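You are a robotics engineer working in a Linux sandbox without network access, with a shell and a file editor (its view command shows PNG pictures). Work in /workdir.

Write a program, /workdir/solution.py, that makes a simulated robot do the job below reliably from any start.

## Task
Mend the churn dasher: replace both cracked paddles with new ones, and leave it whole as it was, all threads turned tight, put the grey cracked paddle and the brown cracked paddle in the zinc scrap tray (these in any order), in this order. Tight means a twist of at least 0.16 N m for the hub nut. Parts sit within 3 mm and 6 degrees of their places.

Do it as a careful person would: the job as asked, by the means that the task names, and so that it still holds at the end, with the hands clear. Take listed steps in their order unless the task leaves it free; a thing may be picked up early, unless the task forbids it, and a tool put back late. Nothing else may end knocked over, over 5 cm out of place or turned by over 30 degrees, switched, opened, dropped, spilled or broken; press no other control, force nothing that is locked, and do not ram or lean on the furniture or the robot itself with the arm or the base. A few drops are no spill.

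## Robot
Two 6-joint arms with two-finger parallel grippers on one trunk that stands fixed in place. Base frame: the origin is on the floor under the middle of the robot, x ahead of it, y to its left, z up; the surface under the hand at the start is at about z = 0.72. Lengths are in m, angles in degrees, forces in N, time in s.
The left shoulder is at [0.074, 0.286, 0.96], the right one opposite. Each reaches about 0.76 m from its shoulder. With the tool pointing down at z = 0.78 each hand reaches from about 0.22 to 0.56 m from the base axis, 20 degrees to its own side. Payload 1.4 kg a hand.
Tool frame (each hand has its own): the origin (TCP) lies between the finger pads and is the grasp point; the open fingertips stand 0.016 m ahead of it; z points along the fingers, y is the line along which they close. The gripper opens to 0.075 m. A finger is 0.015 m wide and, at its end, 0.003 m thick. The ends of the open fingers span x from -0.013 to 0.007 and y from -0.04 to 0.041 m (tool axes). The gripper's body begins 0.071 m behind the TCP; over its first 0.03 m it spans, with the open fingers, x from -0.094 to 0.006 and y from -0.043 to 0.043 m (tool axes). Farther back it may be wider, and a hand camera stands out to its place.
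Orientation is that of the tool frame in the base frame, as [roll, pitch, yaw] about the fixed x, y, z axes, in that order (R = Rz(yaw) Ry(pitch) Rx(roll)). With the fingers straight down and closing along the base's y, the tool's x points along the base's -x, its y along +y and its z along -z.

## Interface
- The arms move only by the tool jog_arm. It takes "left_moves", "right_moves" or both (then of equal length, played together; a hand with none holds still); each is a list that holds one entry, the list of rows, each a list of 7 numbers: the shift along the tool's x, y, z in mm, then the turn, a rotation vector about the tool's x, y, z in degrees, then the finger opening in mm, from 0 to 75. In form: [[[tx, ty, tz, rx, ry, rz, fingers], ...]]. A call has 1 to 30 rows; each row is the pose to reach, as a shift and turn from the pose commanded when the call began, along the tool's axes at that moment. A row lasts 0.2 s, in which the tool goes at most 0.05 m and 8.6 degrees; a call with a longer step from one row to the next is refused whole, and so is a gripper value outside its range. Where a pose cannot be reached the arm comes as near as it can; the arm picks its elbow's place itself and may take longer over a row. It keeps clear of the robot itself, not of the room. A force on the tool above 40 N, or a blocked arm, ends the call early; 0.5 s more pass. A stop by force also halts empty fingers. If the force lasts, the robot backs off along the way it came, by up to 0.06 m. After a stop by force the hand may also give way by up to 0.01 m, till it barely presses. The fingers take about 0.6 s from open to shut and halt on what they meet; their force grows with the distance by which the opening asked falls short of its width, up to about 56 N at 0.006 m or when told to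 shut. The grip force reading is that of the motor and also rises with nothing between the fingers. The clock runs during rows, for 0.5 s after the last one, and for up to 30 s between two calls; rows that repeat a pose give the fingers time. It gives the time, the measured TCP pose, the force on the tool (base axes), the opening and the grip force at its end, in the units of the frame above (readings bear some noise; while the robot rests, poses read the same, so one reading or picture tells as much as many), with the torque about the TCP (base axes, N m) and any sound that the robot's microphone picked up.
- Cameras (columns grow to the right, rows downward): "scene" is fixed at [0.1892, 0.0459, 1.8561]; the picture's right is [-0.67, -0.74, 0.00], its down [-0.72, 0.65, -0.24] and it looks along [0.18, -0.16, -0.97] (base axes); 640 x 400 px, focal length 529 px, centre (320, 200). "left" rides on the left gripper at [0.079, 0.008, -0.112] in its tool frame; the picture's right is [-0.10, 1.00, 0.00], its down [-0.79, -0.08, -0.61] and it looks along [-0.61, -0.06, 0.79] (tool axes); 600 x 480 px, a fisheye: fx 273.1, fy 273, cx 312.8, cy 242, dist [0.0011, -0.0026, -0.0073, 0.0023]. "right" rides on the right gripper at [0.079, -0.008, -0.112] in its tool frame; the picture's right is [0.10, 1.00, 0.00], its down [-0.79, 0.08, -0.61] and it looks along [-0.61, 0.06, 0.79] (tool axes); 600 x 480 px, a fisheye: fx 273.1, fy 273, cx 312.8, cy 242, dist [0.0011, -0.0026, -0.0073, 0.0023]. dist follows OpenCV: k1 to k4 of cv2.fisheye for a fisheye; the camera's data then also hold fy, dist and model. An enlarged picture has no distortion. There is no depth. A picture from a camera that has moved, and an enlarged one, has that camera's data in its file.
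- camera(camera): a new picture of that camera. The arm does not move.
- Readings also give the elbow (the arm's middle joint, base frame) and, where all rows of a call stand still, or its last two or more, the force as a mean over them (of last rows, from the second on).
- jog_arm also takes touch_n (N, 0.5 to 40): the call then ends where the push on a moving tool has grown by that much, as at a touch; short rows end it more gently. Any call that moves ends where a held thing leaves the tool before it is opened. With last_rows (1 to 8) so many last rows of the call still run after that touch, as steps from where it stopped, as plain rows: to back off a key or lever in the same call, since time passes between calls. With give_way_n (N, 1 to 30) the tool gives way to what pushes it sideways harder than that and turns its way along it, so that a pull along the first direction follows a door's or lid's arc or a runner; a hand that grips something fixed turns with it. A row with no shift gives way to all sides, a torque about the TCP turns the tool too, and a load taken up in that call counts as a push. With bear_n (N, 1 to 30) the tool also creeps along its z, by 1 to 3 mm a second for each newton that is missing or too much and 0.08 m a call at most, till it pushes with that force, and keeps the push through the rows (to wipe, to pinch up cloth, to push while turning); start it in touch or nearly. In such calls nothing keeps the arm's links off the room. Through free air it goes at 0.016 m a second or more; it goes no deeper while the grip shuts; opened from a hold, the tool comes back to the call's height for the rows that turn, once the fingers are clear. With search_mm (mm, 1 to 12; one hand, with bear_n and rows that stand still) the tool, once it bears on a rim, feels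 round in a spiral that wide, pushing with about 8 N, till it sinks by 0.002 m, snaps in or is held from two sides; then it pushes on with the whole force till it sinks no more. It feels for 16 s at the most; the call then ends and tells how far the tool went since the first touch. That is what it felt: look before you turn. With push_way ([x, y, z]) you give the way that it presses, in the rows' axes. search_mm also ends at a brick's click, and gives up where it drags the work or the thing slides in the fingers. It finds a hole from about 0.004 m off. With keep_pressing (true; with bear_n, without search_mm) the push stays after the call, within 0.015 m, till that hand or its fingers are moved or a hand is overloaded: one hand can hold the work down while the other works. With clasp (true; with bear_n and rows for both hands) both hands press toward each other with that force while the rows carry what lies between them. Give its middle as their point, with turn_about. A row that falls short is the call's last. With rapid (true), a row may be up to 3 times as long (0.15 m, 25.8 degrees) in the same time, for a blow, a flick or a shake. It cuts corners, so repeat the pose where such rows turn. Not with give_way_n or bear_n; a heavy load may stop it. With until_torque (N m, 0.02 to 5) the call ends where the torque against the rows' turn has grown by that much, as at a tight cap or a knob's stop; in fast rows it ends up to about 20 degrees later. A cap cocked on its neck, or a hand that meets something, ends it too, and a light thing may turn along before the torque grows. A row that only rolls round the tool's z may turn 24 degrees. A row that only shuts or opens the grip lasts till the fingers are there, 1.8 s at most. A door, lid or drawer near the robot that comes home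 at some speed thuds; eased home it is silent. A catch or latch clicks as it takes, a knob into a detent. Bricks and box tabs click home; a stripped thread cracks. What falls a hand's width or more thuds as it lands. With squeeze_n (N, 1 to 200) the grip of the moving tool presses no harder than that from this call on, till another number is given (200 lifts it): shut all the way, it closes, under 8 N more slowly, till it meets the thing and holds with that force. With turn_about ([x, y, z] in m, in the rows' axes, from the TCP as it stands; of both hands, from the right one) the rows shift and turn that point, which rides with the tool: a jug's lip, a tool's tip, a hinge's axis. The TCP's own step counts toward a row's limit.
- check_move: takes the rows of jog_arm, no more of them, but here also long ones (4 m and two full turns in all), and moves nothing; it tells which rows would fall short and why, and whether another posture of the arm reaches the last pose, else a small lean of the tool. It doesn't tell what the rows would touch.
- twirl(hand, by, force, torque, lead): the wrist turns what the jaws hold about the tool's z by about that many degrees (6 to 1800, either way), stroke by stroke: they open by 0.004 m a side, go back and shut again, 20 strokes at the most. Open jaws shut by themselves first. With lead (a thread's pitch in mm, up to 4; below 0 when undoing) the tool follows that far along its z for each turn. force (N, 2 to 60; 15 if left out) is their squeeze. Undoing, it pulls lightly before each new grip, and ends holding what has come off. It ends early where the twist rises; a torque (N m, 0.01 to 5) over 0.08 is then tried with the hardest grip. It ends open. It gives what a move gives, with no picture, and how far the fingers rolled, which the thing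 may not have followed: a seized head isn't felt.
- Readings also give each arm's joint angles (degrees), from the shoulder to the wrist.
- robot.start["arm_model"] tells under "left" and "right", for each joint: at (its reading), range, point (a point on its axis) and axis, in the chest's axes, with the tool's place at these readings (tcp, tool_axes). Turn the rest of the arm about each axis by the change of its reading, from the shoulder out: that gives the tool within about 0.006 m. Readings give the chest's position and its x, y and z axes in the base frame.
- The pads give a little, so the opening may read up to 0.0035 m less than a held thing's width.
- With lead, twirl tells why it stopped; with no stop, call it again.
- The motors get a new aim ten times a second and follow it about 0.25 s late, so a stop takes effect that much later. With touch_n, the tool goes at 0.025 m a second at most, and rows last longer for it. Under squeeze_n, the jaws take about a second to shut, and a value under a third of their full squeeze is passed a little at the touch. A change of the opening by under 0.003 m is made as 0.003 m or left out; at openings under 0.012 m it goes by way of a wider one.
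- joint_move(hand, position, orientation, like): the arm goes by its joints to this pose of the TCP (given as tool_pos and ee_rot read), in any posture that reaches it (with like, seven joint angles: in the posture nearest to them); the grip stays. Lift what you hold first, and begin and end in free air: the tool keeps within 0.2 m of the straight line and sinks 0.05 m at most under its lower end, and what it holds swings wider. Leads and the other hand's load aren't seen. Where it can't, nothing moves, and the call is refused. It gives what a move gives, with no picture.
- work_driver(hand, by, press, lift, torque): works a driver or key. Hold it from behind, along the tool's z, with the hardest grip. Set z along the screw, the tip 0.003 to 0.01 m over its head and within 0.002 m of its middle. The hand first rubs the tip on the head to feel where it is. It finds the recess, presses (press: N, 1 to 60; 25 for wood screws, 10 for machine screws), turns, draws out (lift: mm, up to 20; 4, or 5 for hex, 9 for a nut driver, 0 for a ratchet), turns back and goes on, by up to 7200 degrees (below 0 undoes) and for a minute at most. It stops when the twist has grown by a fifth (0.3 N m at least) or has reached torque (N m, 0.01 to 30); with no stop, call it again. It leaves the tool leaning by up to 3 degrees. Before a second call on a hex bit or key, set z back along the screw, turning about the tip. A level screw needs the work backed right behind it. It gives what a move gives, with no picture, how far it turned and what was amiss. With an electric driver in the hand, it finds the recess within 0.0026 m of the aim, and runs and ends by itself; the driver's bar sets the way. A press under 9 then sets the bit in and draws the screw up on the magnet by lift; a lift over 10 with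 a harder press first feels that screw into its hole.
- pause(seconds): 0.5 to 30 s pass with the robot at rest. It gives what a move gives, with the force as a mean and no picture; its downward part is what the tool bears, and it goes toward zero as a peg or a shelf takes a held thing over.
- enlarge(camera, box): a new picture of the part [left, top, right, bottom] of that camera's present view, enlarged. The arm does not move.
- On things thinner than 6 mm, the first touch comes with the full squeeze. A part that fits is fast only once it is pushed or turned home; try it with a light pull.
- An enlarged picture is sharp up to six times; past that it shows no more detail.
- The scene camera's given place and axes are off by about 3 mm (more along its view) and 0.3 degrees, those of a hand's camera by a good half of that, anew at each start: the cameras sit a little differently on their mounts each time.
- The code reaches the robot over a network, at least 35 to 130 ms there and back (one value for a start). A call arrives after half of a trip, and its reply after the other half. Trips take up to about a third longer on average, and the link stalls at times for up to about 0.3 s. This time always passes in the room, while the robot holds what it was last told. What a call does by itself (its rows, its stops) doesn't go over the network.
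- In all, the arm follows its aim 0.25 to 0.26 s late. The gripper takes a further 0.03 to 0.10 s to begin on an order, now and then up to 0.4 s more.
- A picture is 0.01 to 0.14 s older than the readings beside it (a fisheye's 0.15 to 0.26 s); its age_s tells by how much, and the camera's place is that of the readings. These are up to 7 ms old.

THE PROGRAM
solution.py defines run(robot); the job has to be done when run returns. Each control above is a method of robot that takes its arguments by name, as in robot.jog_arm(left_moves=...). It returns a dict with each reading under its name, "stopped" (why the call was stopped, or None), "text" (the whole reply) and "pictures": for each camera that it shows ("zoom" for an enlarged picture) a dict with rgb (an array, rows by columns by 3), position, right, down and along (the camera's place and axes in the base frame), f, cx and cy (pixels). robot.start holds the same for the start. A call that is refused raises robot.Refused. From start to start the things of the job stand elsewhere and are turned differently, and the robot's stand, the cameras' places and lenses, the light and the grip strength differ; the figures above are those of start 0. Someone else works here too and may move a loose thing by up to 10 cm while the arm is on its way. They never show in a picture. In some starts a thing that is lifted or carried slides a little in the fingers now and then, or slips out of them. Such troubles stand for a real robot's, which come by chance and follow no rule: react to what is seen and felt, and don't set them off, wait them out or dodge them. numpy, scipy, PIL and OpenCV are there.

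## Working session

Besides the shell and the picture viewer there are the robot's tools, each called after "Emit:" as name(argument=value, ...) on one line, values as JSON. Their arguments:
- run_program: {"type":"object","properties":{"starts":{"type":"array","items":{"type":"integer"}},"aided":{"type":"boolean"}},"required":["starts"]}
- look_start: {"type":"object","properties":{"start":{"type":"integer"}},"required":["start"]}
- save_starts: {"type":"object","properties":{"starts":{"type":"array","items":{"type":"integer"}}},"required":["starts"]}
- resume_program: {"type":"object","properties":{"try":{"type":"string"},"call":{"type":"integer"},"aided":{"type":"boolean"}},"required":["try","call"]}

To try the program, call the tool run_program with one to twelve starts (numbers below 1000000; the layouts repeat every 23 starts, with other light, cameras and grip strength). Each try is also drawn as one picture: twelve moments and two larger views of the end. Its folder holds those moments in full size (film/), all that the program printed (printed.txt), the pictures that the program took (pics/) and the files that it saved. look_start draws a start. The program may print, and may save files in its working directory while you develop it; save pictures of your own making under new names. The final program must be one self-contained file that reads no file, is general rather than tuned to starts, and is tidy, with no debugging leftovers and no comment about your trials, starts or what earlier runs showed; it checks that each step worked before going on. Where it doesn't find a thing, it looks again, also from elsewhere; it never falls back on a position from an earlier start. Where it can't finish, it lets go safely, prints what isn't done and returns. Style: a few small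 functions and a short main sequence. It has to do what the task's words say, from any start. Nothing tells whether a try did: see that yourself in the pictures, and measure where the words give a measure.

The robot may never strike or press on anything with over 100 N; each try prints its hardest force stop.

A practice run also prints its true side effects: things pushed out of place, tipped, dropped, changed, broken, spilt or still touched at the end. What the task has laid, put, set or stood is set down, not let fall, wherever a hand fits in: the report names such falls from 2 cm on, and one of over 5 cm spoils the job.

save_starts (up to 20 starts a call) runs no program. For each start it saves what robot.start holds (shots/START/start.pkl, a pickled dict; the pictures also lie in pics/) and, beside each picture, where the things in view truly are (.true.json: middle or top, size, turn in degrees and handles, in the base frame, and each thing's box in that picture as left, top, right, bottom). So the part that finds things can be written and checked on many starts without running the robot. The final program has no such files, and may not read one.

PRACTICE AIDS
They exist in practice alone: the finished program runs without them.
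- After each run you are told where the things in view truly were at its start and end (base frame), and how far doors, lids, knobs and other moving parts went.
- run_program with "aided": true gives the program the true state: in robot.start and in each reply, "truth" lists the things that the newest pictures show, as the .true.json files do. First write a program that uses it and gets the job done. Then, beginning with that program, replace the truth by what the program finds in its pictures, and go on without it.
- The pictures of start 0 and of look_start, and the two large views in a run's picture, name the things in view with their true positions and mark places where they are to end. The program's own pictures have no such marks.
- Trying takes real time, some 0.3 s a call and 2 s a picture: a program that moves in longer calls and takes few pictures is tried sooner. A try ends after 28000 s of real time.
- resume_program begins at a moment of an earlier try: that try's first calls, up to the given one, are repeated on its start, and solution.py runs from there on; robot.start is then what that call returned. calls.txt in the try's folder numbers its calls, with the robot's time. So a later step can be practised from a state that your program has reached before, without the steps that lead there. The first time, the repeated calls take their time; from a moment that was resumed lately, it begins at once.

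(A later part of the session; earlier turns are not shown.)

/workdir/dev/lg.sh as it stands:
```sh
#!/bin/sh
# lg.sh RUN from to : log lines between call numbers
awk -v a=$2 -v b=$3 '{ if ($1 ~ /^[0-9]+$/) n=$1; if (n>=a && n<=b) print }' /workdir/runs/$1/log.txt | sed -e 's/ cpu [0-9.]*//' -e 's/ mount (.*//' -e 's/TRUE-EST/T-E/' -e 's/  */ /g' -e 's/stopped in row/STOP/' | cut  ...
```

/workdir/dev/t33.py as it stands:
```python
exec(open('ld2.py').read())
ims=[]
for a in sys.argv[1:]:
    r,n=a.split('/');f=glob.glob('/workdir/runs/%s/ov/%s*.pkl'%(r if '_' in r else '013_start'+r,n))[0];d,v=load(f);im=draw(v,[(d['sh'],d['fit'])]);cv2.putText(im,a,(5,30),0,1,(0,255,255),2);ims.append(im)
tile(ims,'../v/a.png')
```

View /workdir/runs/023_start224/film.png

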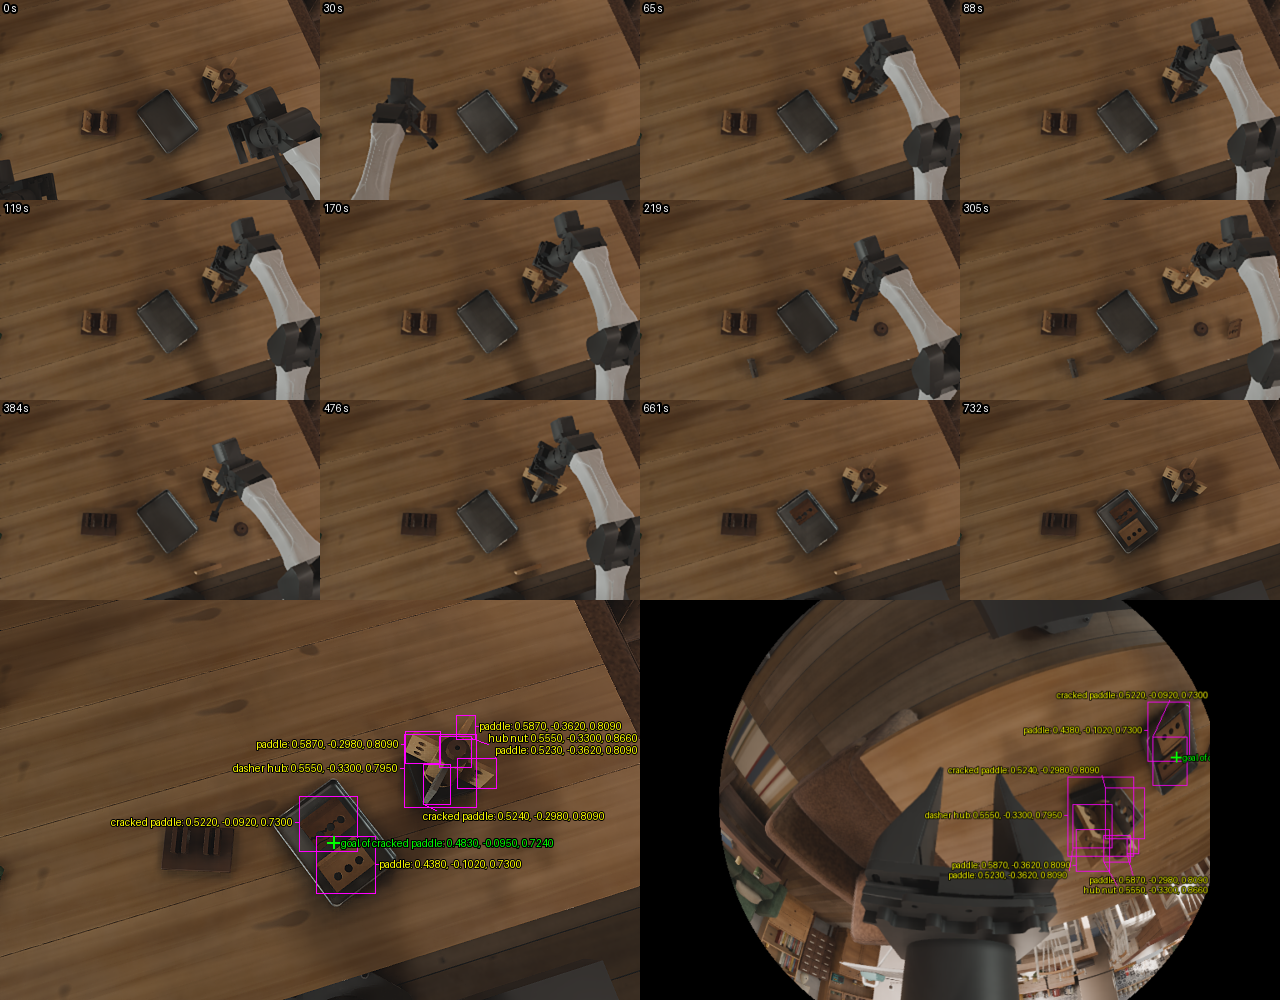

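```bash
cd /workdir/dev; sh lg.sh 023_start224 90 112 190 | grep -v withdraw; echo ...; sh lg.sh 023_start224 192 232 230 | grep -v withdraw; echo ...;  sh lg.sh 023_start224 362 400 230 | grep -v withdraw
```

```text
92 187.8 r travel<pick<take_out 10 [513.1 -371.1 898.9|179.8 30.2 -134.9] err (-0.2 0.3 1.8|0.2 -0.0 -0.3) q [67.] F [-5. 2. -2.] Mz -0.04 op 35.8 
 LOOK dasher #94 [0.67] n835 d(1.3 1.9 -0.8|0.4 -0.2 0.1) off [-0.2 1.1 -0.1 -0.5 -1.8 0.1]
 LOOK grey paddle #95 [0.81 0.63] n249 d(-0.3 -0.3 0.4|0.1 0.0 0.1) 
96 191.6 r move<descend<pick<take_out 3 [522.1 -364.0 875.6|180.0 30.4 -134.4] err (0.2 -0.5 0.2|0.0 -0.0 -0.1) q [69.] F [ 0. -0. 2.] Mz 0.02 op 35.8 
97 192.6 r move<descend<pick<take_out 2 [522.0 -364.0 857.7|179.8 30.4 -134.5] err (0.1 -0.5 0.3|0.1 0.1 -0.1) q [71.] F [-0. -1. 2.] Mz 0.03 op 35.8 
98 193.5 r move<descend<pick<take_out 2 [521.2 -362.4 838.4|179.9 30.2 -134.2] err (-0.7 1.0 -1.0|-0.0 0.1 0.1) q [73.] F [-1. 0. 2.] Mz 0.03 op 35.8 
99 194.8 r fingers<pick<take_out 1 [521.8 -362.7 837.9|-179.8 30.4 -134.1] err (-0.0 0.8 -1.6|-0.1 -0.2 0.1) q [74.] F [ 1. -1. 1.] Mz 0.00 op 8.0 
100 197.8 r pick<take_out 12 [522.8 -361.7 947.8|-179.8 30.2 -134.0] err (1.0 1.0 -0.1|-0.1 0.1 0.1) q [56.] F [-1. -0. -2.] Mz -0.01 op 8.0 
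 INSPECT grey paddle #102 [0.68 0.6 0.58] n194 d(0.0 0.6 0.0|-0.4 0.1 -0.5) 
103 204.4 r travel<set_down<take_out 22 [373.3 144.0 849.9|178.3 31.2 179.4] err (2.4 4.6 5.5|1.2 -0.9 -0.2) q [38.] F [ 3. 4. -0.] Mz 0.04 op 8.0 
 INSPECT grey paddle #105 [0.65 0.62 0.58] n193 d(0.1 0.0 -0.1|0.0 0.0 0.1) 
106 207.5 r move<set_down<take_out 5 [370.2 137.1 804.2|-179.8 30.2 -179.5] err (-0.6 -2.3 -2.3|-0.4 0.2 -0.0) q [44.] F [-3. -4. 1.] Mz -0.04 op 8.0 
107 208.7 r set_down<take_out 3 [368.5 138.6 791.8|-179.6 30.1 -179.2] err (-2.3 -0.8 4.3|-0.6 0.3 0.2) q [44.] F [-1. -2. 4.] Mz 0.04 op 8.0 
108 209.4 r release<set_down<take_out 1 [368.5 138.5 792.0|-179.6 30.1 -179.2] err (0.0 -0.1 0.2|0.0 -0.0 -0.0) q [44.] F [-2. -4. 2.] Mz 0.02 op 8.0 
109 210.3 r fingers<release<set_down<take_out 1 [368.5 138.5 792.0|-179.6 30.1 -179.2] err (0.0 -0.1 0.2|0.0 -0.0 -0.0) q [44.] F [-1. -2. 1.] Mz 0.01 op 36.0 
110 211.5 r back_off<release<set_down<take_out 3 [367.7 138.6 819.0|-179.0 29.8 -178.8] err (-0.9 0.1 -3.0|-0.5 0.3 0.1) q [40.] F [ 1. 1. -3.] Mz 0.05 op 36.0 
111 212.6 r back_off<release<set_down<take_out 3 [358.9 138.4 847.2|-179.2 29.9 -179.0] err (0.4 -0.1 -2.1|-0.3 0.2 0.0) q [39.] F [-1. -2. -1.] Mz 0.01 op 36.0 
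 LOOK grey paddle #113 [0.63 0.35 0.25] n280 d(-0.0 0.3 -1.9|0.2 0.2 0.6) 
===== take_out 1 at call 113
...
195 328.1 l move<descend<pick<fit_new 3 [560.5 181.7 843.4|179.7 19.9 160.5] err (0.0 -0.2 -0.4|0.3 0.2 -0.0) q [44.] F [ 3. -1. 1.] Mz -0.02 op 36.1 
196 329.1 l move<descend<pick<fit_new 2 [560.9 180.4 826.0|179.9 20.2 160.5] err (0.4 -1.5 0.3|-0.0 -0.0 -0.1) q [46.] F [-0. 0. 2.] Mz 0.03 op 36.1 
197 330.0 l move<descend<pick<fit_new 2 [559.7 181.4 809.0|-180.0 20.0 160.6] err (-0.7 -0.5 1.3|-0.1 0.2 -0.0) q [48.] F [ 0. -1. 2.] Mz 0.01 op 36.1 
198 331.0 l fingers<pick<fit_new 1 [560.4 181.5 806.4|179.9 20.3 160.6] err (-0.1 -0.5 -1.4|-0.1 -0.1 -0.0) q [49.] F [ 2. -0. 3.] Mz -0.01 op 8.2 
199 332.7 l pick<fit_new 6 [559.5 183.8 850.4|-179.9 19.9 160.9] err (-0.9 2.4 -5.9|0.0 0.4 0.3) q [43.] F [-1. 1. -2.] Mz -0.01 op 8.2 
 INSPECT new paddle #201 [0.77 0.76 0.71] n155 d(0.7 0.2 -0.4|-0.1 0.0 0.0) 
!!! a part slipped out of the left hand
202 338.7 l travel<set_down<fit_new 16 [269.0 -108.6 843.3|179.8 20.4 89.8] err (-0.5 -0.1 -1.7|-0.3 -0.0 -0.2) q [69.] F [1. 0. 0.] Mz 0.00 op 0.0 STOP 16 (left hand): the held thing left the tool; the commanded pose is now the m
206 349.8 r travel<overlook<outlooks<find 15 [279.7 -104.3 920.8|179.7 15.3 -125.1] err (-0.3 1.0 0.8|0.4 0.1 -0.1) q [102.] F [1. 0. 0.] Mz 0.04 op 75.0 
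 FIND new paddle #208 [0.61 0.6 0.53] n157 d(1.4 3.8 -1.6|0.3 -0.2 -1.8) #209 [0.7 0.34 0.27] n116 d(1.2 1.0 -0.6|-0.1 0.5 0.8) [371.9 139.8 765.0|0.0 0.0 179.6]
210 361.4 r travel<pick<fit_new 9 [357.2 141.3 853.1|180.0 30.3 179.5] err (-0.7 1.4 -0.2|0.0 -0.3 -0.1) q [38.] F [-2. -5. 0.] Mz -0.03 op 36.0 
 LOOK new paddle #212 [0.74 0.22 0.19] n197 d(-0.0 1.6 1.1|0.4 0.3 0.6) 
213 364.1 r move<descend<pick<fit_new 3 [367.1 140.1 831.1|179.8 29.6 -179.8] err (-1.0 -1.0 -2.1|-0.2 0.1 0.2) q [40.] F [0. 3. 2.] Mz -0.05 op 36.0 
214 364.8 r move<descend<pick<fit_new 1 [367.9 140.5 831.9|179.7 29.4 179.9] err (-0.1 -0.6 -1.2|-0.2 0.3 -0.1) q [39.] F [-3. -6. -1.] Mz -0.02 op 36.0 
215 365.8 r move<descend<pick<fit_new 2 [368.1 141.9 816.8|179.0 29.7 179.6] err (0.1 0.8 1.6|0.4 0.0 -0.1) q [42.] F [-0. 0. 0.] Mz 0.00 op 36.0 
216 366.9 r move<descend<pick<fit_new 3 [368.7 140.2 796.8|179.8 30.0 -179.8] err (0.7 -0.9 -0.4|-0.2 -0.3 0.1) q [43.] F [1. 3. 1.] Mz -0.01 op 36.0 
217 367.9 r fingers<pick<fit_new 1 [368.5 139.8 796.3|180.0 29.9 -179.5] err (0.5 -1.3 -0.9|-0.4 -0.2 0.3) q [43.] F [-0. -1. 1.] Mz -0.02 op 8.0 
218 369.6 r pick<fit_new 6 [368.7 139.8 841.5|-179.4 29.6 -179.2] err (0.2 -0.0 -4.8|-0.6 0.2 -0.0) q [36.] F [-0. -1. -2.] Mz -0.04 op 8.0 
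 INSPECT new paddle #220 [0.64 0.58 0.57] n198 d(1.0 0.2 -5.3|0.1 -1.1 -0.0) 
222 379.7 r travel<mate<fit_new 35 [521.0 -294.0 952.2|179.8 28.2 135.7] err (0.0 1.0 -2.4|0.6 0.5 0.4) q [59.] F [-1. 1. 1.] Mz -0.03 op 8.0 
 LOOK dasher #224 [0.68 0.24] n632 d(1.0 -1.7 0.4|-0.4 -0.1 -0.2) off [-0.2 1.1 -0.3 -0.7 -1.6 0.2]
 INSPECT new paddle #225 [0.62 0.61 0.52] n201 d(-1.5 1.5 -0.4|1.6 1.5 -0.1) 
226 384.2 r move<enter<mate<fit_new 4 [521.9 -296.2 938.7|-179.8 31.2 135.4] err (-0.5 -0.4 -1.2|0.1 0.1 -0.1) q [64.] F [6. 1. 1.] Mz -0.01 op 8.0 
227 385.0 r move<enter<mate<fit_new 1 [523.4 -294.9 940.9|-179.8 31.8 135.5] err (0.9 0.8 0.9|-0.3 -0.3 0.0) q [64.] F [-1. -1. -2.] Mz 0.02 op 8.0 
228 386.3 r enter<mate<fit_new 4 [522.5 -295.3 926.7|180.0 31.6 135.2] err (0.1 0.5 -0.2|-0.0 -0.3 -0.2) q [67.] F [ 2. -0. 0.] Mz 0.00 op 8.0 
229 387.3 r enter<mate<fit_new 2 [522.7 -296.5 914.8|-179.9 31.5 135.2] err (0.1 -1.2 -0.1|0.0 -0.1 -0.2) q [69.] F [0. 1. 0.] Mz -0.07 op 8.0 
230 390.8 r press_home<mate<fit_new 9 [522.3 -296.2 844.0|-179.8 31.5 135.3] err (-0.4 0.3 4.4|-0.1 0.1 -0.0) q [78.] F [ 0. -0. 8.] Mz -0.02 op 8.0 
231 391.6 r release<mate<fit_new 1 [522.4 -296.9 844.4|-179.9 31.5 135.2] err (0.1 -0.7 0.4|0.0 -0.0 -0.0) q [78.] F [1. 0. 4.] Mz -0.01 op 8.0 
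232 392.5 r fingers<release<mate<fit_new 1 [522.2 -296.6 843.2|-179.7 31.4 135.2] err (-0.1 -0.4 -0.8|0.0 0.1 -0.1) q [78.] F [-1. 1. 1.] Mz 0.02 op 36.0 
...
364 628.0 l travel<pick<scrap 15 [370.4 165.2 837.9|179.9 -61.6 -89.3] err (-2.0 0.3 -2.2|0.1 -0.2 -0.1) q [106.] F [-1. 1. 2.] Mz -0.06 op 75.0 
!!! the grey paddle is not where it was
 LOOK grey paddle #366 [0.22 0.15 0.13] n240 d(-12.3 3.9 -0.4|-0.0 0.5 0.2) raised 
370 637.9 l travel<overlook<outlooks<find 14 [370.8 141.0 916.8|-179.9 14.5 132.3] err (-1.7 1.8 -3.2|0.3 0.4 -0.9) q [86.] F [0. 0. 1.] Mz -0.02 op 75.0 
 FIND grey paddle #372 [0.23 0.21 0.2 ] n149 d(-66.0 -25.5 -1.2|0.4 -0.2 -178.9) #373 [0.2 0.19 0.18] n148 d(0.5 -2.0 -2.2|-0.0 -0.2 -0.1) #374 [0.24 0.23 0.18] n153 d(35.0 17.4 0.6|-0.0 -1.1 -171.7) #375 [0.2 0.18 0.17] n151 d(3.
379 668.7 r travel<pick<scrap 16 [269.9 -145.5 805.3|179.6 -22.6 -89.7] err (-2.1 -2.7 -1.2|-0.6 0.4 -0.0) q [97.] F [-2. -3. 1.] Mz 0.00 op 36.0 
 LOOK grey paddle #381 [0.79 0.12 0.1 ] n82 d(-0.8 0.1 2.5|-0.3 -0.1 0.5) 
382 671.2 r move<descend<pick<scrap 3 [269.8 -150.4 786.1|179.7 -22.7 -89.1] err (-1.3 -0.1 -0.2|-0.4 0.4 0.2) q [99.] F [-1. 1. 2.] Mz -0.05 op 36.0 
383 672.1 r move<descend<pick<scrap 2 [269.7 -151.6 767.9|179.7 -22.8 -89.2] err (-1.3 -1.3 -0.4|-0.5 0.4 0.1) q [99.] F [-2. 1. 1.] Mz -0.02 op 36.0 
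384 673.1 r move<descend<pick<scrap 2 [270.1 -151.3 749.4|179.9 -22.7 -89.3] err (-0.9 -1.0 -1.0|-0.4 0.2 0.0) q [99.] F [-1. -1. 2.] Mz -0.01 op 36.0 
385 674.1 r fingers<pick<scrap 1 [270.5 -152.0 749.2|179.9 -22.7 -89.3] err (-0.5 -1.7 -1.2|-0.4 0.2 -0.0) q [99.] F [-1. -0. 1.] Mz -0.01 op 8.8 
386 675.8 r pick<scrap 6 [273.5 -150.2 800.4|-179.8 -22.3 -89.5] err (2.9 1.8 1.2|0.4 -0.3 -0.1) q [98.] F [-0. 0. -2.] Mz -0.02 op 8.8 
 INSPECT grey paddle #388 [0.63 0.58 0.5 ] n90 d(-0.1 0.2 0.1|-0.2 -0.3 0.0) 
389 680.9 r travel<set_down<scrap 15 [416.6 210.0 847.5|178.0 67.9 178.3] err (1.5 0.1 3.4|0.7 -0.1 -0.2) q [39.] F [-2. -9. 0.] Mz 0.05 op 8.8 
 INSPECT grey paddle #391 [0.69 0.52 0.51] n72 d(-0.0 -0.0 -0.1|-0.0 0.3 0.1) 
392 684.0 r move<set_down<scrap 5 [414.9 207.6 805.9|-179.0 68.0 -178.8] err (-0.1 -2.3 -0.3|-0.4 0.1 0.0) q [40.] F [1. 0. 0.] Mz 0.00 op 8.8 
393 685.3 r set_down<scrap 4 [418.3 214.1 799.2|176.9 69.1 176.9] err (3.3 4.2 12.1|1.0 -1.0 -0.5) q [38.] F [-2. -5. 5.] Mz 0.04 op 8.8 
394 686.0 r release<set_down<scrap 1 [418.4 214.1 799.6|176.8 69.1 176.8] err (0.1 0.0 0.4|0.0 0.0 -0.0) q [38.] F [-0. -2. 2.] Mz 0.02 op 8.8 
395 687.0 r fingers<release<set_down<scrap 1 [418.3 213.9 798.6|177.1 69.1 177.1] err (0.0 -0.2 -0.7|-0.1 -0.0 0.0) q [38.] F [-1. -3. 0.] Mz 0.01 op 35.8 
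396 688.1 r back_off<release<set_down<scrap 3 [418.2 212.8 823.2|178.4 68.8 178.1] err (-0.2 -1.1 -5.3|-0.4 0.4 -0.1) q [37.] F [-1. -4. -2.] Mz 0.01 op 35.8 
397 689.3 r back_off<release<set_down<scrap 3 [401.1 213.7 843.1|177.3 69.1 177.0] err (1.5 -0.2 -2.6|-0.0 0.1 -0.2) q [40.] F [ 2. 6. -2.] Mz 0.04 op 35.8 
 LOOK grey paddle #399 [0.55 0.51 0.5 ] n82 d(2.9 1.7 3.9|0.7 0.8 0.5) 
```

View /workdir/runs/023_start222/film.png

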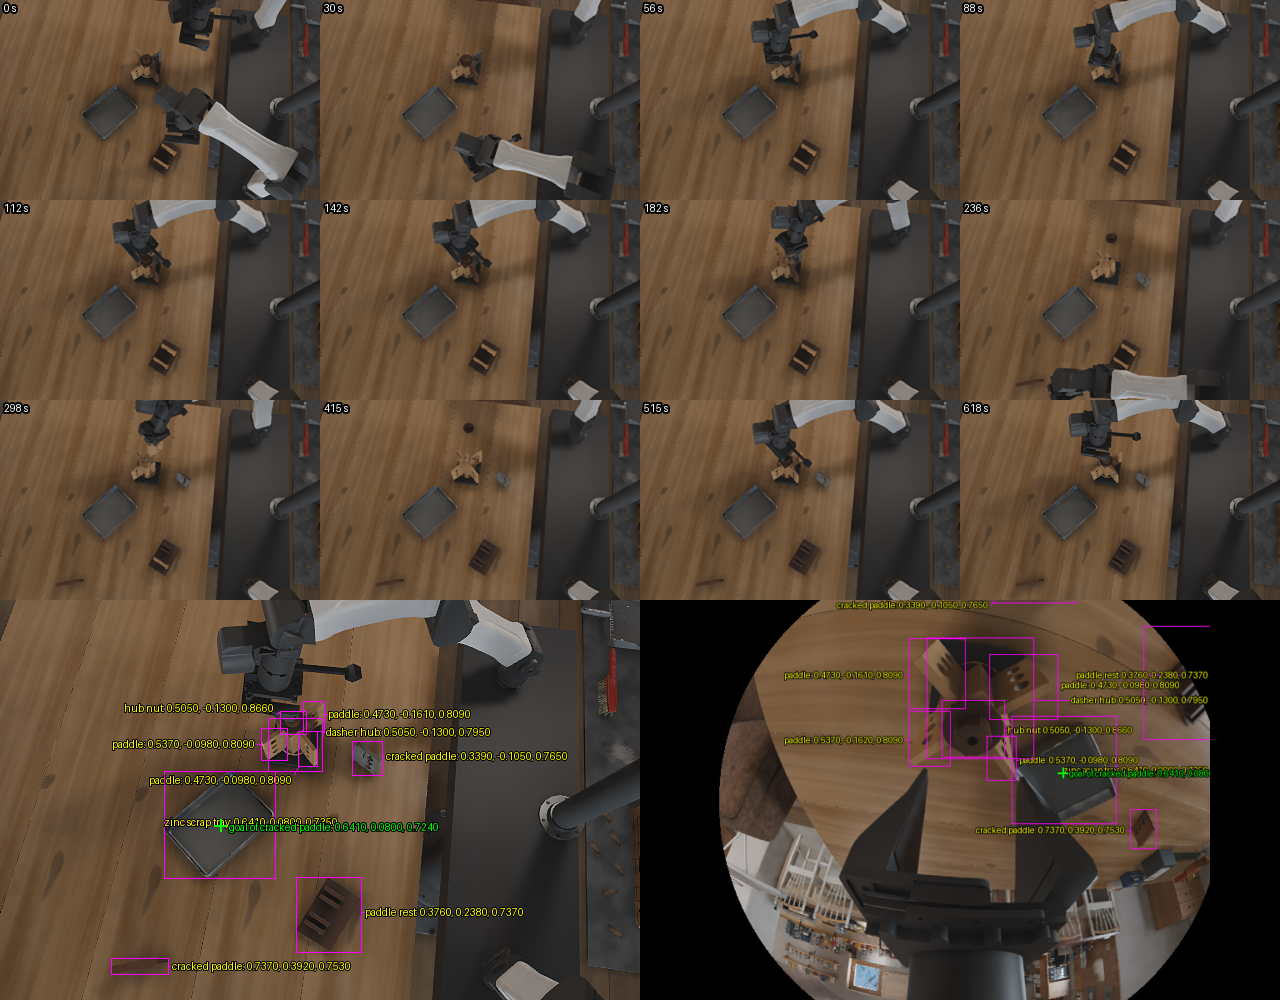

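View /workdir/runs/023_start223/film.png

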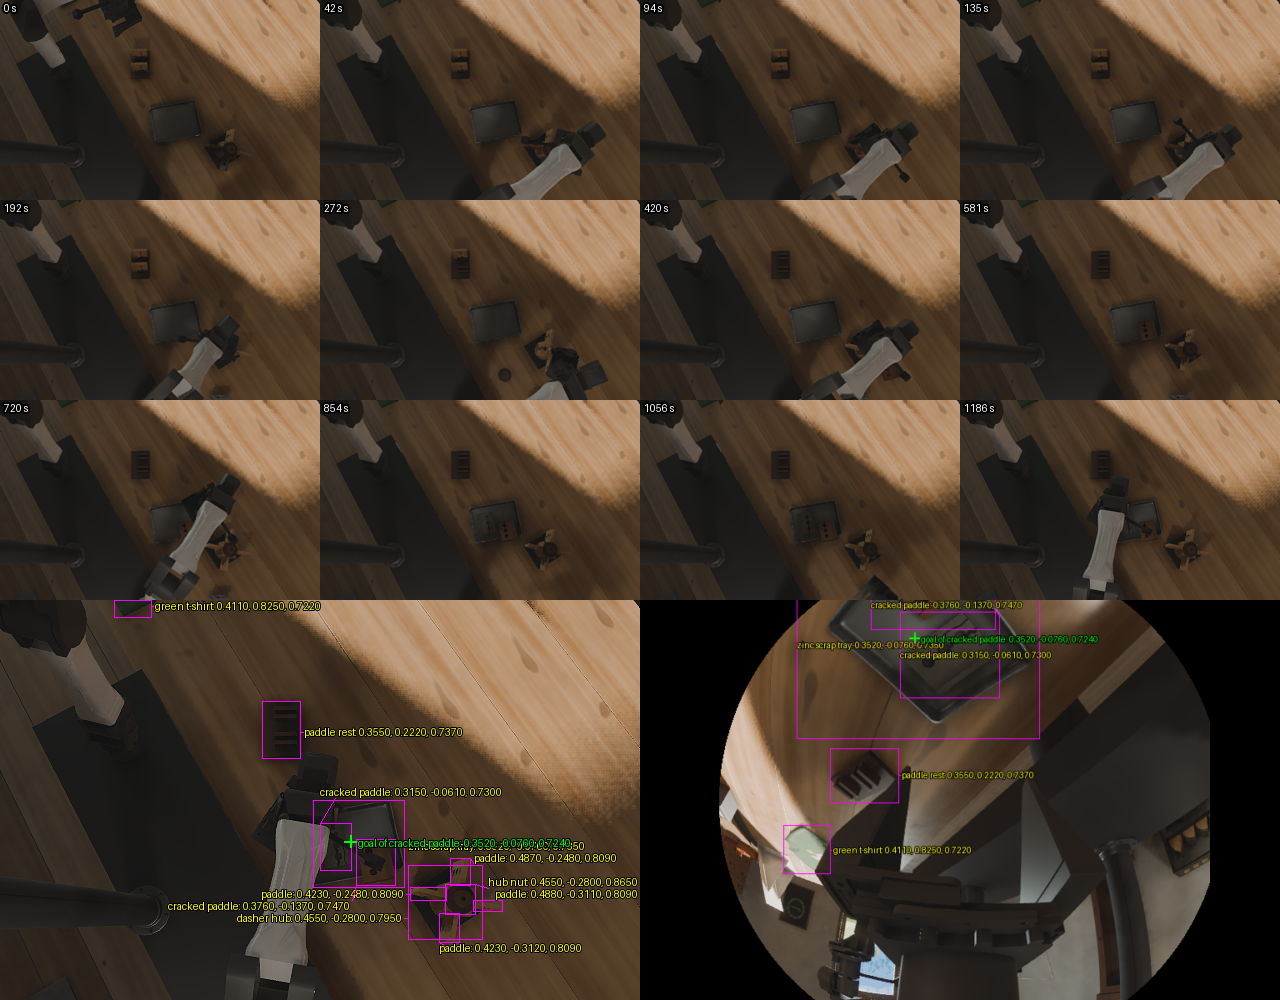

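```bash
cd /workdir/dev; sh lg.sh 023_start222 100 146 230 | grep -v -E 'withdraw|descend'; echo; sh lg.sh 023_start222 243 272 200 | grep -v -E 'withdraw'
```

```text
105 190.1 r fingers<pick<take_out 1 [470.5 -163.7 839.5|-180.0 20.1 -135.1] err (-0.7 -0.0 0.1|-0.1 -0.0 -0.1) q [82.] F [ 1. -0. 1.] Mz -0.02 op 7.9 
106 193.0 r pick<take_out 12 [469.5 -164.8 949.0|179.9 19.9 -135.0] err (-1.0 -1.0 -0.5|-0.1 0.2 0.1) q [65.] F [-1. 0. -2.] Mz -0.01 op 7.9 
 INSPECT grey paddle #108 [0.64 0.62 0.54] n187 d(0.1 0.2 -0.4|-0.2 -0.2 -0.5) 
109 198.0 r travel<set_down<take_out 14 [334.5 -103.1 845.9|179.8 20.0 150.6] err (-1.3 -0.2 -0.6|-0.2 -0.0 0.2) q [102.] F [ 0. -0. 2.] Mz 0.01 op 7.9 
 INSPECT grey paddle #111 [0.75 0.74 0.7 ] n196 d(-3.4 2.0 -2.1|1.3 1.7 0.4) 
112 201.0 r move<set_down<take_out 4 [337.2 -103.8 810.7|-179.7 22.0 150.2] err (-1.1 0.3 0.2|-0.2 0.2 -0.0) q [105.] F [-0. -2. 1.] Mz 0.02 op 7.9 
113 202.4 r set_down<take_out 4 [337.5 -104.2 797.7|-179.9 22.2 150.4] err (-0.8 -0.1 6.2|-0.1 -0.0 0.2) q [107.] F [-1. 0. 8.] Mz -0.03 op 7.9 
114 203.1 r release<set_down<take_out 1 [338.1 -104.9 798.2|-179.9 22.1 150.3] err (0.6 -0.7 0.4|0.0 0.1 -0.1) q [107.] F [1. 2. 5.] Mz -0.04 op 7.9 
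115 204.5 r fingers<release<set_down<take_out 1 [337.9 -104.2 798.7|180.0 22.1 150.3] err (0.5 -0.0 0.9|0.1 0.0 -0.0) q [107.] F [ 1. 0. -1.] Mz -0.02 op 36.0 
116 205.7 r back_off<release<set_down<take_out 3 [339.5 -104.7 830.7|179.8 22.6 150.0] err (1.5 -0.5 2.1|-0.1 -0.6 -0.2) q [104.] F [-0. 1. -3.] Mz 0.01 op 36.0 
117 206.8 r back_off<release<set_down<take_out 3 [332.0 -99.6 859.7|179.5 22.0 150.1] err (0.6 0.9 2.5|0.4 -0.2 -0.1) q [101.] F [-1. -1. -2.] Mz 0.03 op 36.0 
 LOOK grey paddle #119 [0.75 0.74 0.57] n298 d(0.5 0.5 0.7|-0.3 0.1 0.4) 
===== take_out 1 at call 119
121 219.1 l travel<pick<take_out 24 [461.9 -87.7 896.9|-179.9 39.7 134.9] err (-0.0 -2.7 1.8|-0.1 0.3 -0.3) q [58.] F [-3. 4. -1.] Mz -0.03 op 36.0 
 LOOK dasher #123 [0.63 0.62 0.61] n737 d(5.0 -1.7 1.9|-0.8 -0.6 0.7) off [ 0. 0.7 0. -1.7 -0.5 -3.8]
 LOOK brown paddle #124 [0.84 0.83 0.82] n249 d(-0.3 0.3 0.3|-0.1 -0.1 -0.2) 
129 226.2 l fingers<pick<take_out 1 [473.7 -92.0 839.0|180.0 40.6 136.1] err (-0.2 0.7 -0.9|-0.0 -0.0 0.2) q [61.] F [0. 0. 1.] Mz -0.01 op 7.9 
130 229.2 l pick<take_out 12 [473.2 -92.2 940.6|-179.9 39.9 136.2] err (-0.5 -0.2 -8.4|0.4 0.6 0.0) q [44.] F [-1. 1. -2.] Mz 0.01 op 7.9 
 INSPECT brown paddle #132 [0.79 0.7 0.68] n194 d(0.5 0.4 0.2|-0.0 0.2 -0.7) 
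!!! a part slipped out of the left hand
133 236.1 l travel<set_down<take_out 24 [560.9 370.2 933.2|-174.1 49.5 -147.0] err (14.6 -11.7 88.4|1.3 -10.2 -1.9) q [84.] F [-0. 0. 1.] Mz 0.01 op 0.0 STOP 20 (left hand): the held thing left the tool; the commanded pose is now 
137 244.5 l travel<overlook<outlooks<find 12 [562.0 368.6 920.7|179.8 25.2 -158.8] err (2.0 -5.1 0.7|0.2 -0.1 -0.4) q [44.] F [-8. -0. -2.] Mz -0.04 op 74.9 
 FIND brown paddle #139 [0.71 0.7 0.5 ] n87 d(-3.6 1.5 1.4|0.1 -0.2 -178.9) #140 [0.74 0.7 0.68] n85 d(1.1 0.6 -0.8|-0.0 -0.5 0.1) [741.2 396.0 752.0|160.3 90.0 0.0]
===== fit_new 0 at call 140
141 254.2 l travel<pick<fit_new 9 [357.6 209.8 865.4|180.0 20.2 157.3] err (-3.8 -2.1 -1.2|-0.1 -0.2 -0.1) q [109.] F [ 2. -1. -0.] Mz 0.06 op 36.0 
 LOOK paddle rest #143 [0.66 0.32] n727 d(-2.3 0.6 -1.5|-0.0 0.4 0.3) off [ 0. 0.9 -0.1 -2. -0.5 -3.5]
 LOOK new paddle #144 [0.79 0.36] n221 d(0.1 0.1 0.2|-0.1 -0.2 0.1) 

243 392.2 r travel<pick<screw_on_nut 13 [507.5 -308.0 804.4|-179.8 18.3 135.7] err (-3.2 2.2 -1.5|0.1 -0.3 0.1) q [76.] F [-0. 0. 1.] Mz -0.03 op 60.0 
 LOOK hub nut #245 [0.6] n128 d(1.7 -1.1 -0.1|0.4 0.4 0.1) 
246 394.8 r move<descend<pick<screw_on_nut 3 [518.4 -318.1 783.0|-179.7 17.9 135.5] err (1.5 -2.3 0.3|-0.1 -0.2 -0.3) q [73.] F [-6. 1. 0.] Mz -0.09 op 60.0 
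247 395.5 r move<descend<pick<screw_on_nut 1 [513.9 -316.6 778.8|-179.2 17.1 135.7] err (-3.1 -0.8 -3.9|0.1 0.6 -0.1) q [74.] F [ 4. -0. -0.] Mz -0.01 op 60.0 
248 396.4 r move<descend<pick<screw_on_nut 2 [517.8 -315.7 766.4|-179.8 17.7 136.0] err (0.8 0.1 1.7|0.1 -0.2 0.3) q [74.] F [-0. 1. 2.] Mz -0.05 op 60.0 
249 397.7 r move<descend<pick<screw_on_nut 3 [516.2 -314.8 746.9|-179.1 17.6 136.2] err (-0.8 1.1 0.1|-0.3 0.4 0.2) q [74.] F [ 0. -1. 1.] Mz 0.05 op 60.0 
250 398.9 r fingers<pick<screw_on_nut 1 [517.1 -315.3 746.8|-179.2 18.0 135.9] err (0.1 0.6 0.1|-0.6 0.0 -0.1) q [75.] F [0. 0. 1.] Mz 0.02 op 0.0 
251 400.4 r fingers<pick<screw_on_nut 1 [515.0 -315.2 744.3|-179.0 17.7 135.9] err (-1.9 0.6 -2.5|-0.5 0.4 -0.0) q [75.] F [-1. 1. 1.] Mz 0.04 op 60.2 
252 401.6 r back_off<pick<screw_on_nut 3 [515.4 -315.5 774.6|-178.8 17.9 136.0] err (0.3 -0.3 0.3|-0.2 0.0 -0.0) q [74.] F [ 1. 1. -2.] Mz 0.01 op 60.2 
253 402.7 r back_off<pick<screw_on_nut 3 [510.4 -311.6 802.3|-178.8 17.2 136.1] err (-0.5 -0.8 -1.0|0.2 0.5 0.1) q [73.] F [-1. 0. -1.] Mz 0.05 op 60.2 
!!! the fingers missed the hub nut
257 410.8 r travel<pick<screw_on_nut 13 [512.5 -315.3 806.3|-179.4 17.7 165.4] err (1.9 0.0 0.5|-0.5 -0.1 -0.4) q [76.] F [ 0. 1. -0.] Mz 0.01 op 60.2 
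!!! the hub nut is not where it was
 LOOK hub nut #259 [0.07 0.06] n127 d(13.7 9.0 0.4|0.1 -0.0 -0.4) raised 
263 420.3 r travel<overlook<outlooks<find 12 [518.6 -313.8 920.1|180.0 15.2 -165.6] err (0.3 3.6 0.1|0.1 -0.2 0.3) q [55.] F [-5. 1. -0.] Mz -0.04 op 74.9 
 FIND hub nut #265 [0.66 0.65 0.19] n93 d(-0.2 0.4 -0.1|-0.1 0.7 10.0) #266 [0.61 0.58] n91 d(0.2 -0.2 -0.5|-0.2 0.2 -10.1) [540.8 -371.1 720.0|0.0 0.0 -97.0]
267 424.5 r travel<pick<screw_on_nut 7 [538.9 -383.7 808.0|-180.0 18.3 -97.6] err (-0.9 -4.3 1.3|0.3 -0.1 -0.6) q [49.] F [-8. 2. -0.] Mz -0.03 op 60.0 
 LOOK hub nut #269 [0.62] n128 d(-2.7 -1.1 -0.9|-0.7 0.4 0.2) 
270 427.2 r move<descend<pick<screw_on_nut 3 [537.2 -374.2 783.4|179.7 17.2 -96.8] err (-0.9 -0.1 0.6|-0.0 -0.0 0.1) q [52.] F [ 2. -1. 1.] Mz 0.06 op 60.0 
271 428.3 r move<descend<pick<screw_on_nut 3 [538.7 -374.0 765.4|179.7 17.2 -96.8] err (0.6 0.1 0.6|-0.0 -0.0 0.2) q [53.] F [ 1. -1. 1.] Mz 0.01 op 60.0 
272 429.5 r move<descend<pick<screw_on_nut 3 [537.7 -373.7 747.3|179.7 17.2 -97.0] err (-0.4 0.4 0.5|-0.0 -0.0 -0.1) q [54.] F [-2. 0. 2.] Mz 0.06 op 60.0 
```

```bash
cd /workdir/dev; sh lg.sh 023_start223 104 135 330 | grep -v -E 'withdraw|descend' | head -16; echo; sh lg.sh 023_start223 325 470 260 | grep -v -E 'withdraw|descend|overlook'
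```

```text
105 192.9 r fingers<pick<take_out 1 [421.1 -246.7 839.2|-179.6 30.2 135.2] err (-0.9 -0.5 -0.2|-0.0 0.3 0.0) q [100.] F [ 1. -0. 1.] Mz 0.00 op 8.0 
106 195.9 r pick<take_out 12 [422.2 -246.2 950.3|-179.9 30.3 135.1] err (1.1 0.5 1.1|0.1 -0.2 0.0) q [84.] F [ 0. -0. -2.] Mz 0.00 op 8.0 
 INSPECT brown paddle #108 [0.72 0.68 0.67] n201 d(-3.6 2.9 -8.1|0.7 1.1 0.8) 
!!! a part slipped out of the right hand
109 201.6 r travel<set_down<take_out 16 [476.9 -418.0 852.2|179.5 30.6 149.2] err (-2.8 1.5 -1.6|0.5 0.4 0.3) q [90.] F [-2. -0. 0.] Mz -0.04 op 0.0 STOP 16 (right hand): the held thing left the tool; the commanded pose is now the measured one 
113 208.8 r travel<overlook<outlooks<find 9 [478.2 -417.1 921.7|179.6 15.7 177.8] err (1.3 1.1 1.7|0.4 -0.8 0.1) q [57.] F [-6. 1. -2.] Mz -0.02 op 74.9 
 FIND brown paddle #115 [0.65 0.64 0.27] n164 d(0.3 1.3 -1.0|-0.2 0.1 3.7) #116 [0.73 0.7 ] n166 d(-0.0 -0.0 -1.6|-0.4 -0.1 -0.2) [509.6 -396.7 726.0|90.0 3.0 163.8]
===== fit_new 0 at call 116
118 221.5 l travel<pick<fit_new 12 [338.5 198.2 865.1|-179.9 20.3 149.7] err (-0.1 1.5 -1.2|-0.2 -0.1 0.2) q [117.] F [ 4. -1. -0.] Mz 0.01 op 36.0 
 LOOK paddle rest #120 [0.51 0.26] n743 d(-1.0 0.3 0.5|0.1 0.4 0.1) off [0. 1. 0.2 1.8 1. 3.5]
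 LOOK new paddle #121 [0.64 0.63] n226 d(0.2 -0.2 0.2|-0.2 -0.4 -0.3) 
127 229.6 l fingers<pick<fit_new 1 [342.5 193.1 808.0|-179.9 19.9 149.5] err (-1.5 -0.5 -0.1|0.1 0.4 0.1) q [122.] F [-1. 0. 2.] Mz -0.01 op 8.0 
128 231.4 l pick<fit_new 6 [343.9 193.5 860.3|-180.0 20.2 149.5] err (1.4 0.4 2.3|-0.0 -0.3 0.1) q [116.] F [ 0. -2. -3.] Mz 0.04 op 8.0 
 INSPECT new paddle #130 [0.76 0.75 0.69] n176 d(0.1 0.2 -1.1|0.4 -0.1 0.2) 
131 235.8 l travel<set_down<fit_new 11 [442.8 100.6 850.6|-179.7 19.7 59.4] err (-0.6 -2.0 3.6|-0.1 -0.2 -0.3) q [67.] F [-6. 3. -2.] Mz 0.04 op 8.0 
 INSPECT new paddle #133 [0.68 0.67 0.65] n176 d(-0.1 -0.3 -0.4|0.2 0.1 0.1) 

325 555.6 r fingers<release<set_down<scrap 1 [381.6 -115.3 746.0|-175.9 18.7 -109.6] err (-1.9 -0.5 -1.4|-0.0 -0.1 0.0) q [102.] F [ 1. -0. 3.] Mz 0.01 op 74.9 
326 556.8 r back_off<release<set_down<scrap 3 [382.6 -116.2 776.1|-175.7 18.7 -109.8] err (1.0 -0.8 0.1|-0.1 -0.2 -0.2) q [101.] F [-0. -0. -1.] Mz -0.03 op 74.9 
327 558.0 r back_off<release<set_down<scrap 3 [377.6 -119.9 804.8|-175.9 18.7 -109.3] err (-0.5 1.0 -0.1|-0.0 -0.0 0.3) q [101.] F [ 1. 0. -2.] Mz -0.02 op 74.9 
!!! the brown paddle is not where it was
 LOOK brown paddle #329 [0.19 0.17 0.15] n219 d(23.0 -16.8 0.3|0.4 0.2 0.9) raised 
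 FIND brown paddle #335 [0.28 0.25 0.21] n131 d(1.2 -1.2 -1.0|167.5 -63.9 9.4) #336 [0.28 0.27 0.26] n157 d(-2.2 0.5 2.6|-0.3 -0.1 0.6) #337 [0.28 0.27 0.25] n140 d(0.5 -1.6 -3.9|-0.4 0.0 -0.3) #338 [0.22 0.2 0.19] n113 d(2.1 3.7 -1.1|-0.6 -1.0 -0.4) #340 [0.5
379 675.0 l travel<pick<scrap 25 [450.3 -83.2 812.1|-179.9 44.8 69.5] err (-0.7 -1.0 1.9|0.2 -0.0 -0.1) q [44.] F [-1. 0. 1.] Mz 0.05 op 36.0 
!!! the brown paddle is not where it was
 LOOK brown paddle #381 [0.28 0.27 0.25] n249 d(10.3 36.4 -3.2|0.7 1.2 -0.6) raised 
 FIND brown paddle #387 [0.32 0.31 0.29] n119 d(-1.7 -0.0 -0.0|0.1 0.8 9.9) #388 [0.39 0.38 0.33] n121 d(-1.2 -0.9 -0.8|0.6 0.8 0.2) #389 [0.25 0.21 0.18] n121 d(0.4 0.7 -0.1|0.0 -0.5 -0.2) #390 [0.36 0.32 0.3 ] n124 d(-3.3 -4.1 -0.2|-2.0 0.7 -179.2) #392 [0.5
441 816.0 r travel<pick<scrap 9 [328.6 -443.0 842.8|179.3 -61.7 60.3] err (0.6 -0.6 0.9|-0.5 -0.1 0.1) q [85.] F [-1. 4. 3.] Mz 0.05 op 74.9 
 LOOK brown paddle #443 [0.72 0.71 0.7 ] n263 d(-5.8 -0.5 -0.3|0.8 0.0 -0.5) 
448 823.0 r fingers<pick<scrap 1 [331.5 -429.1 791.2|-179.3 -62.9 58.3] err (0.4 -1.1 -0.8|0.1 -0.2 -0.3) q [87.] F [ 1. -0. 2.] Mz 0.03 op 64.4 
449 824.8 r pick<scrap 6 [330.2 -427.3 841.0|-179.6 -62.9 58.6] err (-1.3 1.8 -0.2|-0.1 -0.1 0.1) q [90.] F [ 1. -2. -1.] Mz -0.01 op 64.4 
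 INSPECT brown paddle #451 [0.7 0.63 0.46] n252 d(-0.2 -0.7 -0.5|0.3 0.0 0.1) 
452 833.1 r travel<set_down<scrap 29 [296.5 -93.5 783.7|176.8 26.6 -112.1] err (-4.3 -4.4 -2.6|-1.1 0.3 0.0) q [120.] F [1. 0. 1.] Mz 0.02 op 64.4 
 INSPECT brown paddle #454 [0.66 0.65 0.49] n252 d(-0.0 -0.0 0.2|0.2 0.3 0.2) 
 LOOK scrap tray #455 [0.63 0.62 0.31] n74 d(0.7 1.4 0.4|0.2 -0.1 0.2) 
456 836.4 r move<set_down<scrap 2 [298.6 -88.8 765.6|176.4 27.8 -111.9] err (-2.8 -0.8 -2.2|-0.0 0.5 0.2) q [121.] F [ 1. -0. 2.] Mz -0.07 op 64.4 
457 838.2 r set_down<scrap 6 [304.5 -84.9 742.3|177.7 29.3 -111.7] err (3.1 3.0 11.5|1.0 -1.1 -0.1) q [121.] F [-5. -3. 14.] Mz -0.10 op 64.4 
458 839.0 r release<set_down<scrap 1 [305.6 -85.1 742.8|177.7 29.5 -111.8] err (1.1 -0.2 0.5|0.1 -0.1 -0.1) q [121.] F [-2. 1. 4.] Mz -0.07 op 64.4 
459 840.0 r fingers<release<set_down<scrap 1 [306.2 -83.5 743.3|177.9 29.7 -111.6] err (1.6 1.4 1.0|0.2 -0.3 0.0) q [121.] F [-0. 0. 1.] Mz 0.01 op 74.9 
460 841.1 r back_off<release<set_down<scrap 3 [309.0 -79.7 776.2|178.6 30.4 -111.1] err (2.9 3.8 2.8|0.5 -0.8 0.1) q [120.] F [ 2. 1. -3.] Mz 0.02 op 74.9 
461 842.3 r back_off<release<set_down<scrap 3 [303.5 -92.0 802.7|177.9 30.4 -111.8] err (0.3 0.9 2.0|0.7 -0.3 -0.2) q [121.] F [ 1. 1. -2.] Mz -0.04 op 74.9 
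 LOOK brown paddle #463 [0.67 0.37 0.28] n265 d(1.7 0.9 1.8|-0.6 0.3 -0.3) 
===== scrap 0 at call 463
464 848.1 r travel<pick<scrap 16 [327.3 -438.0 848.4|179.8 -50.0 60.0] err (0.1 -0.4 0.7|-0.1 -0.2 -0.2) q [93.] F [-0. 2. 1.] Mz 0.02 op 74.9 
!!! the grey paddle is not where it was
 LOOK grey paddle #466 [0.13 0.12 0.11] n263 d(-1.2 0.6 0.1|0.1 0.3 -1.7) raised 
```

```bash
cd /workdir/dev; sh lg.sh 023_start223 303 326 230 | grep -v -E 'withdraw'; ls ../runs/023_start223/ov | grep pkl | sed -n '/^30[5-9]\|^3[12]/p' | tr '\n' ' '; sh lg.sh 023_start223 327 380 2000 | grep FIND | sed 's/ d([^)]*)//g'
```

```text
303 524.2 r back_off<tighten<screw_on_nut 3 [455.5 -282.2 910.9|-179.5 11.6 165.7] err (0.2 -1.4 1.7|-0.0 -0.4 -0.3) q [67.] F [-2. 0. -2.] Mz 0.01 op 60.2 
304 525.4 r back_off<tighten<screw_on_nut 3 [451.8 -280.7 940.5|-179.5 11.5 165.7] err (0.2 -1.0 1.6|0.0 -0.3 -0.2) q [63.] F [ 0. -1. -2.] Mz 0.02 op 60.2 
===== scrap 1 at call 304
305 529.6 r travel<pick<scrap 13 [506.3 -429.2 801.2|-175.1 18.0 -104.4] err (6.8 -3.1 7.0|-0.4 -1.6 0.2) q [59.] F [-3. 3. 2.] Mz -0.01 op 74.9 
 LOOK brown paddle #307 [0.64 0.26 0.23] n266 d(-0.1 0.5 -1.4|-0.8 0.4 0.4) 
308 532.8 r move<descend<pick<scrap 4 [501.7 -421.5 771.8|-176.9 16.9 -104.7] err (-0.6 -1.5 1.7|-0.2 -0.2 0.1) q [61.] F [ 0. -1. 2.] Mz 0.02 op 74.9 
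309 533.5 r move<descend<pick<scrap 1 [504.0 -419.9 771.7|-176.6 17.1 -104.7] err (1.7 0.0 1.6|-0.2 -0.4 0.0) q [61.] F [-6. 2. 1.] Mz 0.01 op 74.9 
310 534.7 r move<descend<pick<scrap 3 [503.6 -418.2 753.3|-177.1 17.3 -104.8] err (1.2 1.8 1.2|0.2 0.0 0.1) q [61.] F [ 1. -1. 1.] Mz 0.07 op 74.9 
311 535.5 r move<descend<pick<scrap 1 [502.4 -419.6 751.7|-177.0 17.1 -104.9] err (0.0 0.4 -0.4|0.0 -0.0 -0.0) q [61.] F [ 3. -0. -1.] Mz -0.07 op 74.9 
312 536.5 r move<descend<pick<scrap 2 [508.4 -422.1 738.5|-175.3 17.1 -104.2] err (6.1 -2.2 4.4|-0.5 -1.7 0.1) q [62.] F [-1. 0. 1.] Mz 0.00 op 74.9 
313 537.3 r move<descend<pick<scrap 1 [506.5 -421.5 737.8|-176.2 17.0 -104.6] err (4.1 -1.6 3.7|-0.3 -0.8 -0.0) q [61.] F [-3. 1. 1.] Mz 0.00 op 74.9 
314 538.7 r fingers<pick<scrap 1 [506.0 -422.9 738.2|-176.6 17.0 -105.1] err (3.7 -3.0 4.1|-0.2 -0.4 -0.3) q [61.] F [-1. 1. 1.] Mz -0.01 op 64.4 
315 540.5 r pick<scrap 6 [502.3 -421.3 782.4|-178.0 16.9 -105.5] err (-3.7 1.6 -5.8|0.2 1.3 -0.1) q [58.] F [ 1. 2. -1.] Mz -0.02 op 64.4 
 INSPECT brown paddle #317 [0.19 0.15 0.14] n255 d(-1.0 -2.5 -0.1|-0.5 0.4 -0.0) 
318 548.6 r travel<set_down<scrap 27 [373.9 -131.5 789.4|-177.3 16.4 -109.7] err (-3.1 -5.0 -3.6|-1.3 0.9 -0.4) q [101.] F [-1. -0. 1.] Mz -0.03 op 64.4 
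 INSPECT brown paddle #320 [0.2 0.18 0.17] n255 d(-0.6 -0.8 -1.7|-0.5 0.9 -0.2) 
 LOOK scrap tray #321 [0.58 0.55 0.54] n70 d(1.5 8.7 -1.9|-0.4 0.1 -0.6) 
322 552.1 r move<set_down<scrap 3 [378.1 -116.6 772.1|-177.6 18.0 -109.7] err (0.0 1.5 -0.9|0.4 0.6 0.3) q [100.] F [ 1. -0. -1.] Mz 0.04 op 64.4 
323 553.9 r set_down<scrap 6 [383.6 -114.8 747.5|-176.1 18.7 -109.7] err (5.5 3.3 11.5|0.5 -1.0 -0.2) q [101.] F [-0. 0. 10.] Mz 0.02 op 64.4 
324 554.6 r release<set_down<scrap 1 [383.4 -113.8 748.0|-176.0 18.8 -109.7] err (-0.2 1.0 0.5|0.1 -0.1 0.0) q [101.] F [2. 0. 5.] Mz 0.04 op 64.4 
325 555.6 r fingers<release<set_down<scrap 1 [381.6 -115.3 746.0|-175.9 18.7 -109.6] err (-1.9 -0.5 -1.4|-0.0 -0.1 0.0) q [102.] F [ 1. -0. 3.] Mz 0.01 op 74.9 
326 556.8 r back_off<release<set_down<scrap 3 [382.6 -116.2 776.1|-175.7 18.7 -109.8] err (1.0 -0.8 0.1|-0.1 -0.2 -0.2) q [101.] F [-0. -0. -1.] Mz -0.03 op 74.9 
307_look_brown_paddle.pkl 317_inspect_brown_paddle.pkl 320_inspect_brown_paddle.pkl 321_look_scrap_tray.pkl 329_look_brown_paddle.pkl  FIND brown paddle #335 [0.28 0.25 0.21] n131 #336 [0.28 0.27 0.26] n157 #337 [0.28 0.27 0.25] n140 #338 [0.22 0.2 0.19] n113 #340 [0.54 0.52 0.51] n108 #341 [0.4 0.35 0.33] n107 #342 [0.38 0.35 0.31] n103 #343 [0.39 0.33 0.3 ] n105 #346 [0.33 0.31 0.26] n125 #347 [0.3 0.25 0.21] n119 #348 [0.31 0.26 0.23] n122 #349 [0.31 0.24 0.22] n120 #352 [0.35 0.33 0.3 ] n119 #353 [0.32 0.3 0.25] n105 #354 [0.32 0.3 0.28] n92 #355 [0.33 0.28 0.27] n113 #358 [0.37 0.35 0.32] n167 #359 [0.32 0.31 0.3 ] n150 #360 [0.39 0.34 0.3 ] n79 #361 [0.33 0.31 0.18] n167 #364 [0.4 0.39 0.38] n153 #365 [0.29 0.28 0.27] n152 #366 [0.29 0.28 0.27] n153 #369 [0.19 0.18 0.17] n154 #370 [0.17 0.16 0.15] n157 #371 [0.24 0.23 0.21] n147 #372 [0.23 0.17 0.15] n151 #375 [0.47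 0.46 0.36] n83 #376 [0.41 0.39 0.35] n83 #377 [0.47 0.39 0.37] n84 [435.3 -124.5 752.0|-110.4 -90.0 0.0]
```

```bash
cd /workdir/dev; OMP_NUM_THREADS=1 python3 t33.py 023_start223/307 023_start223/317 023_start223/320 023_start223/329 023_start223/340 023_start223/377
```

```text
(no output)
```

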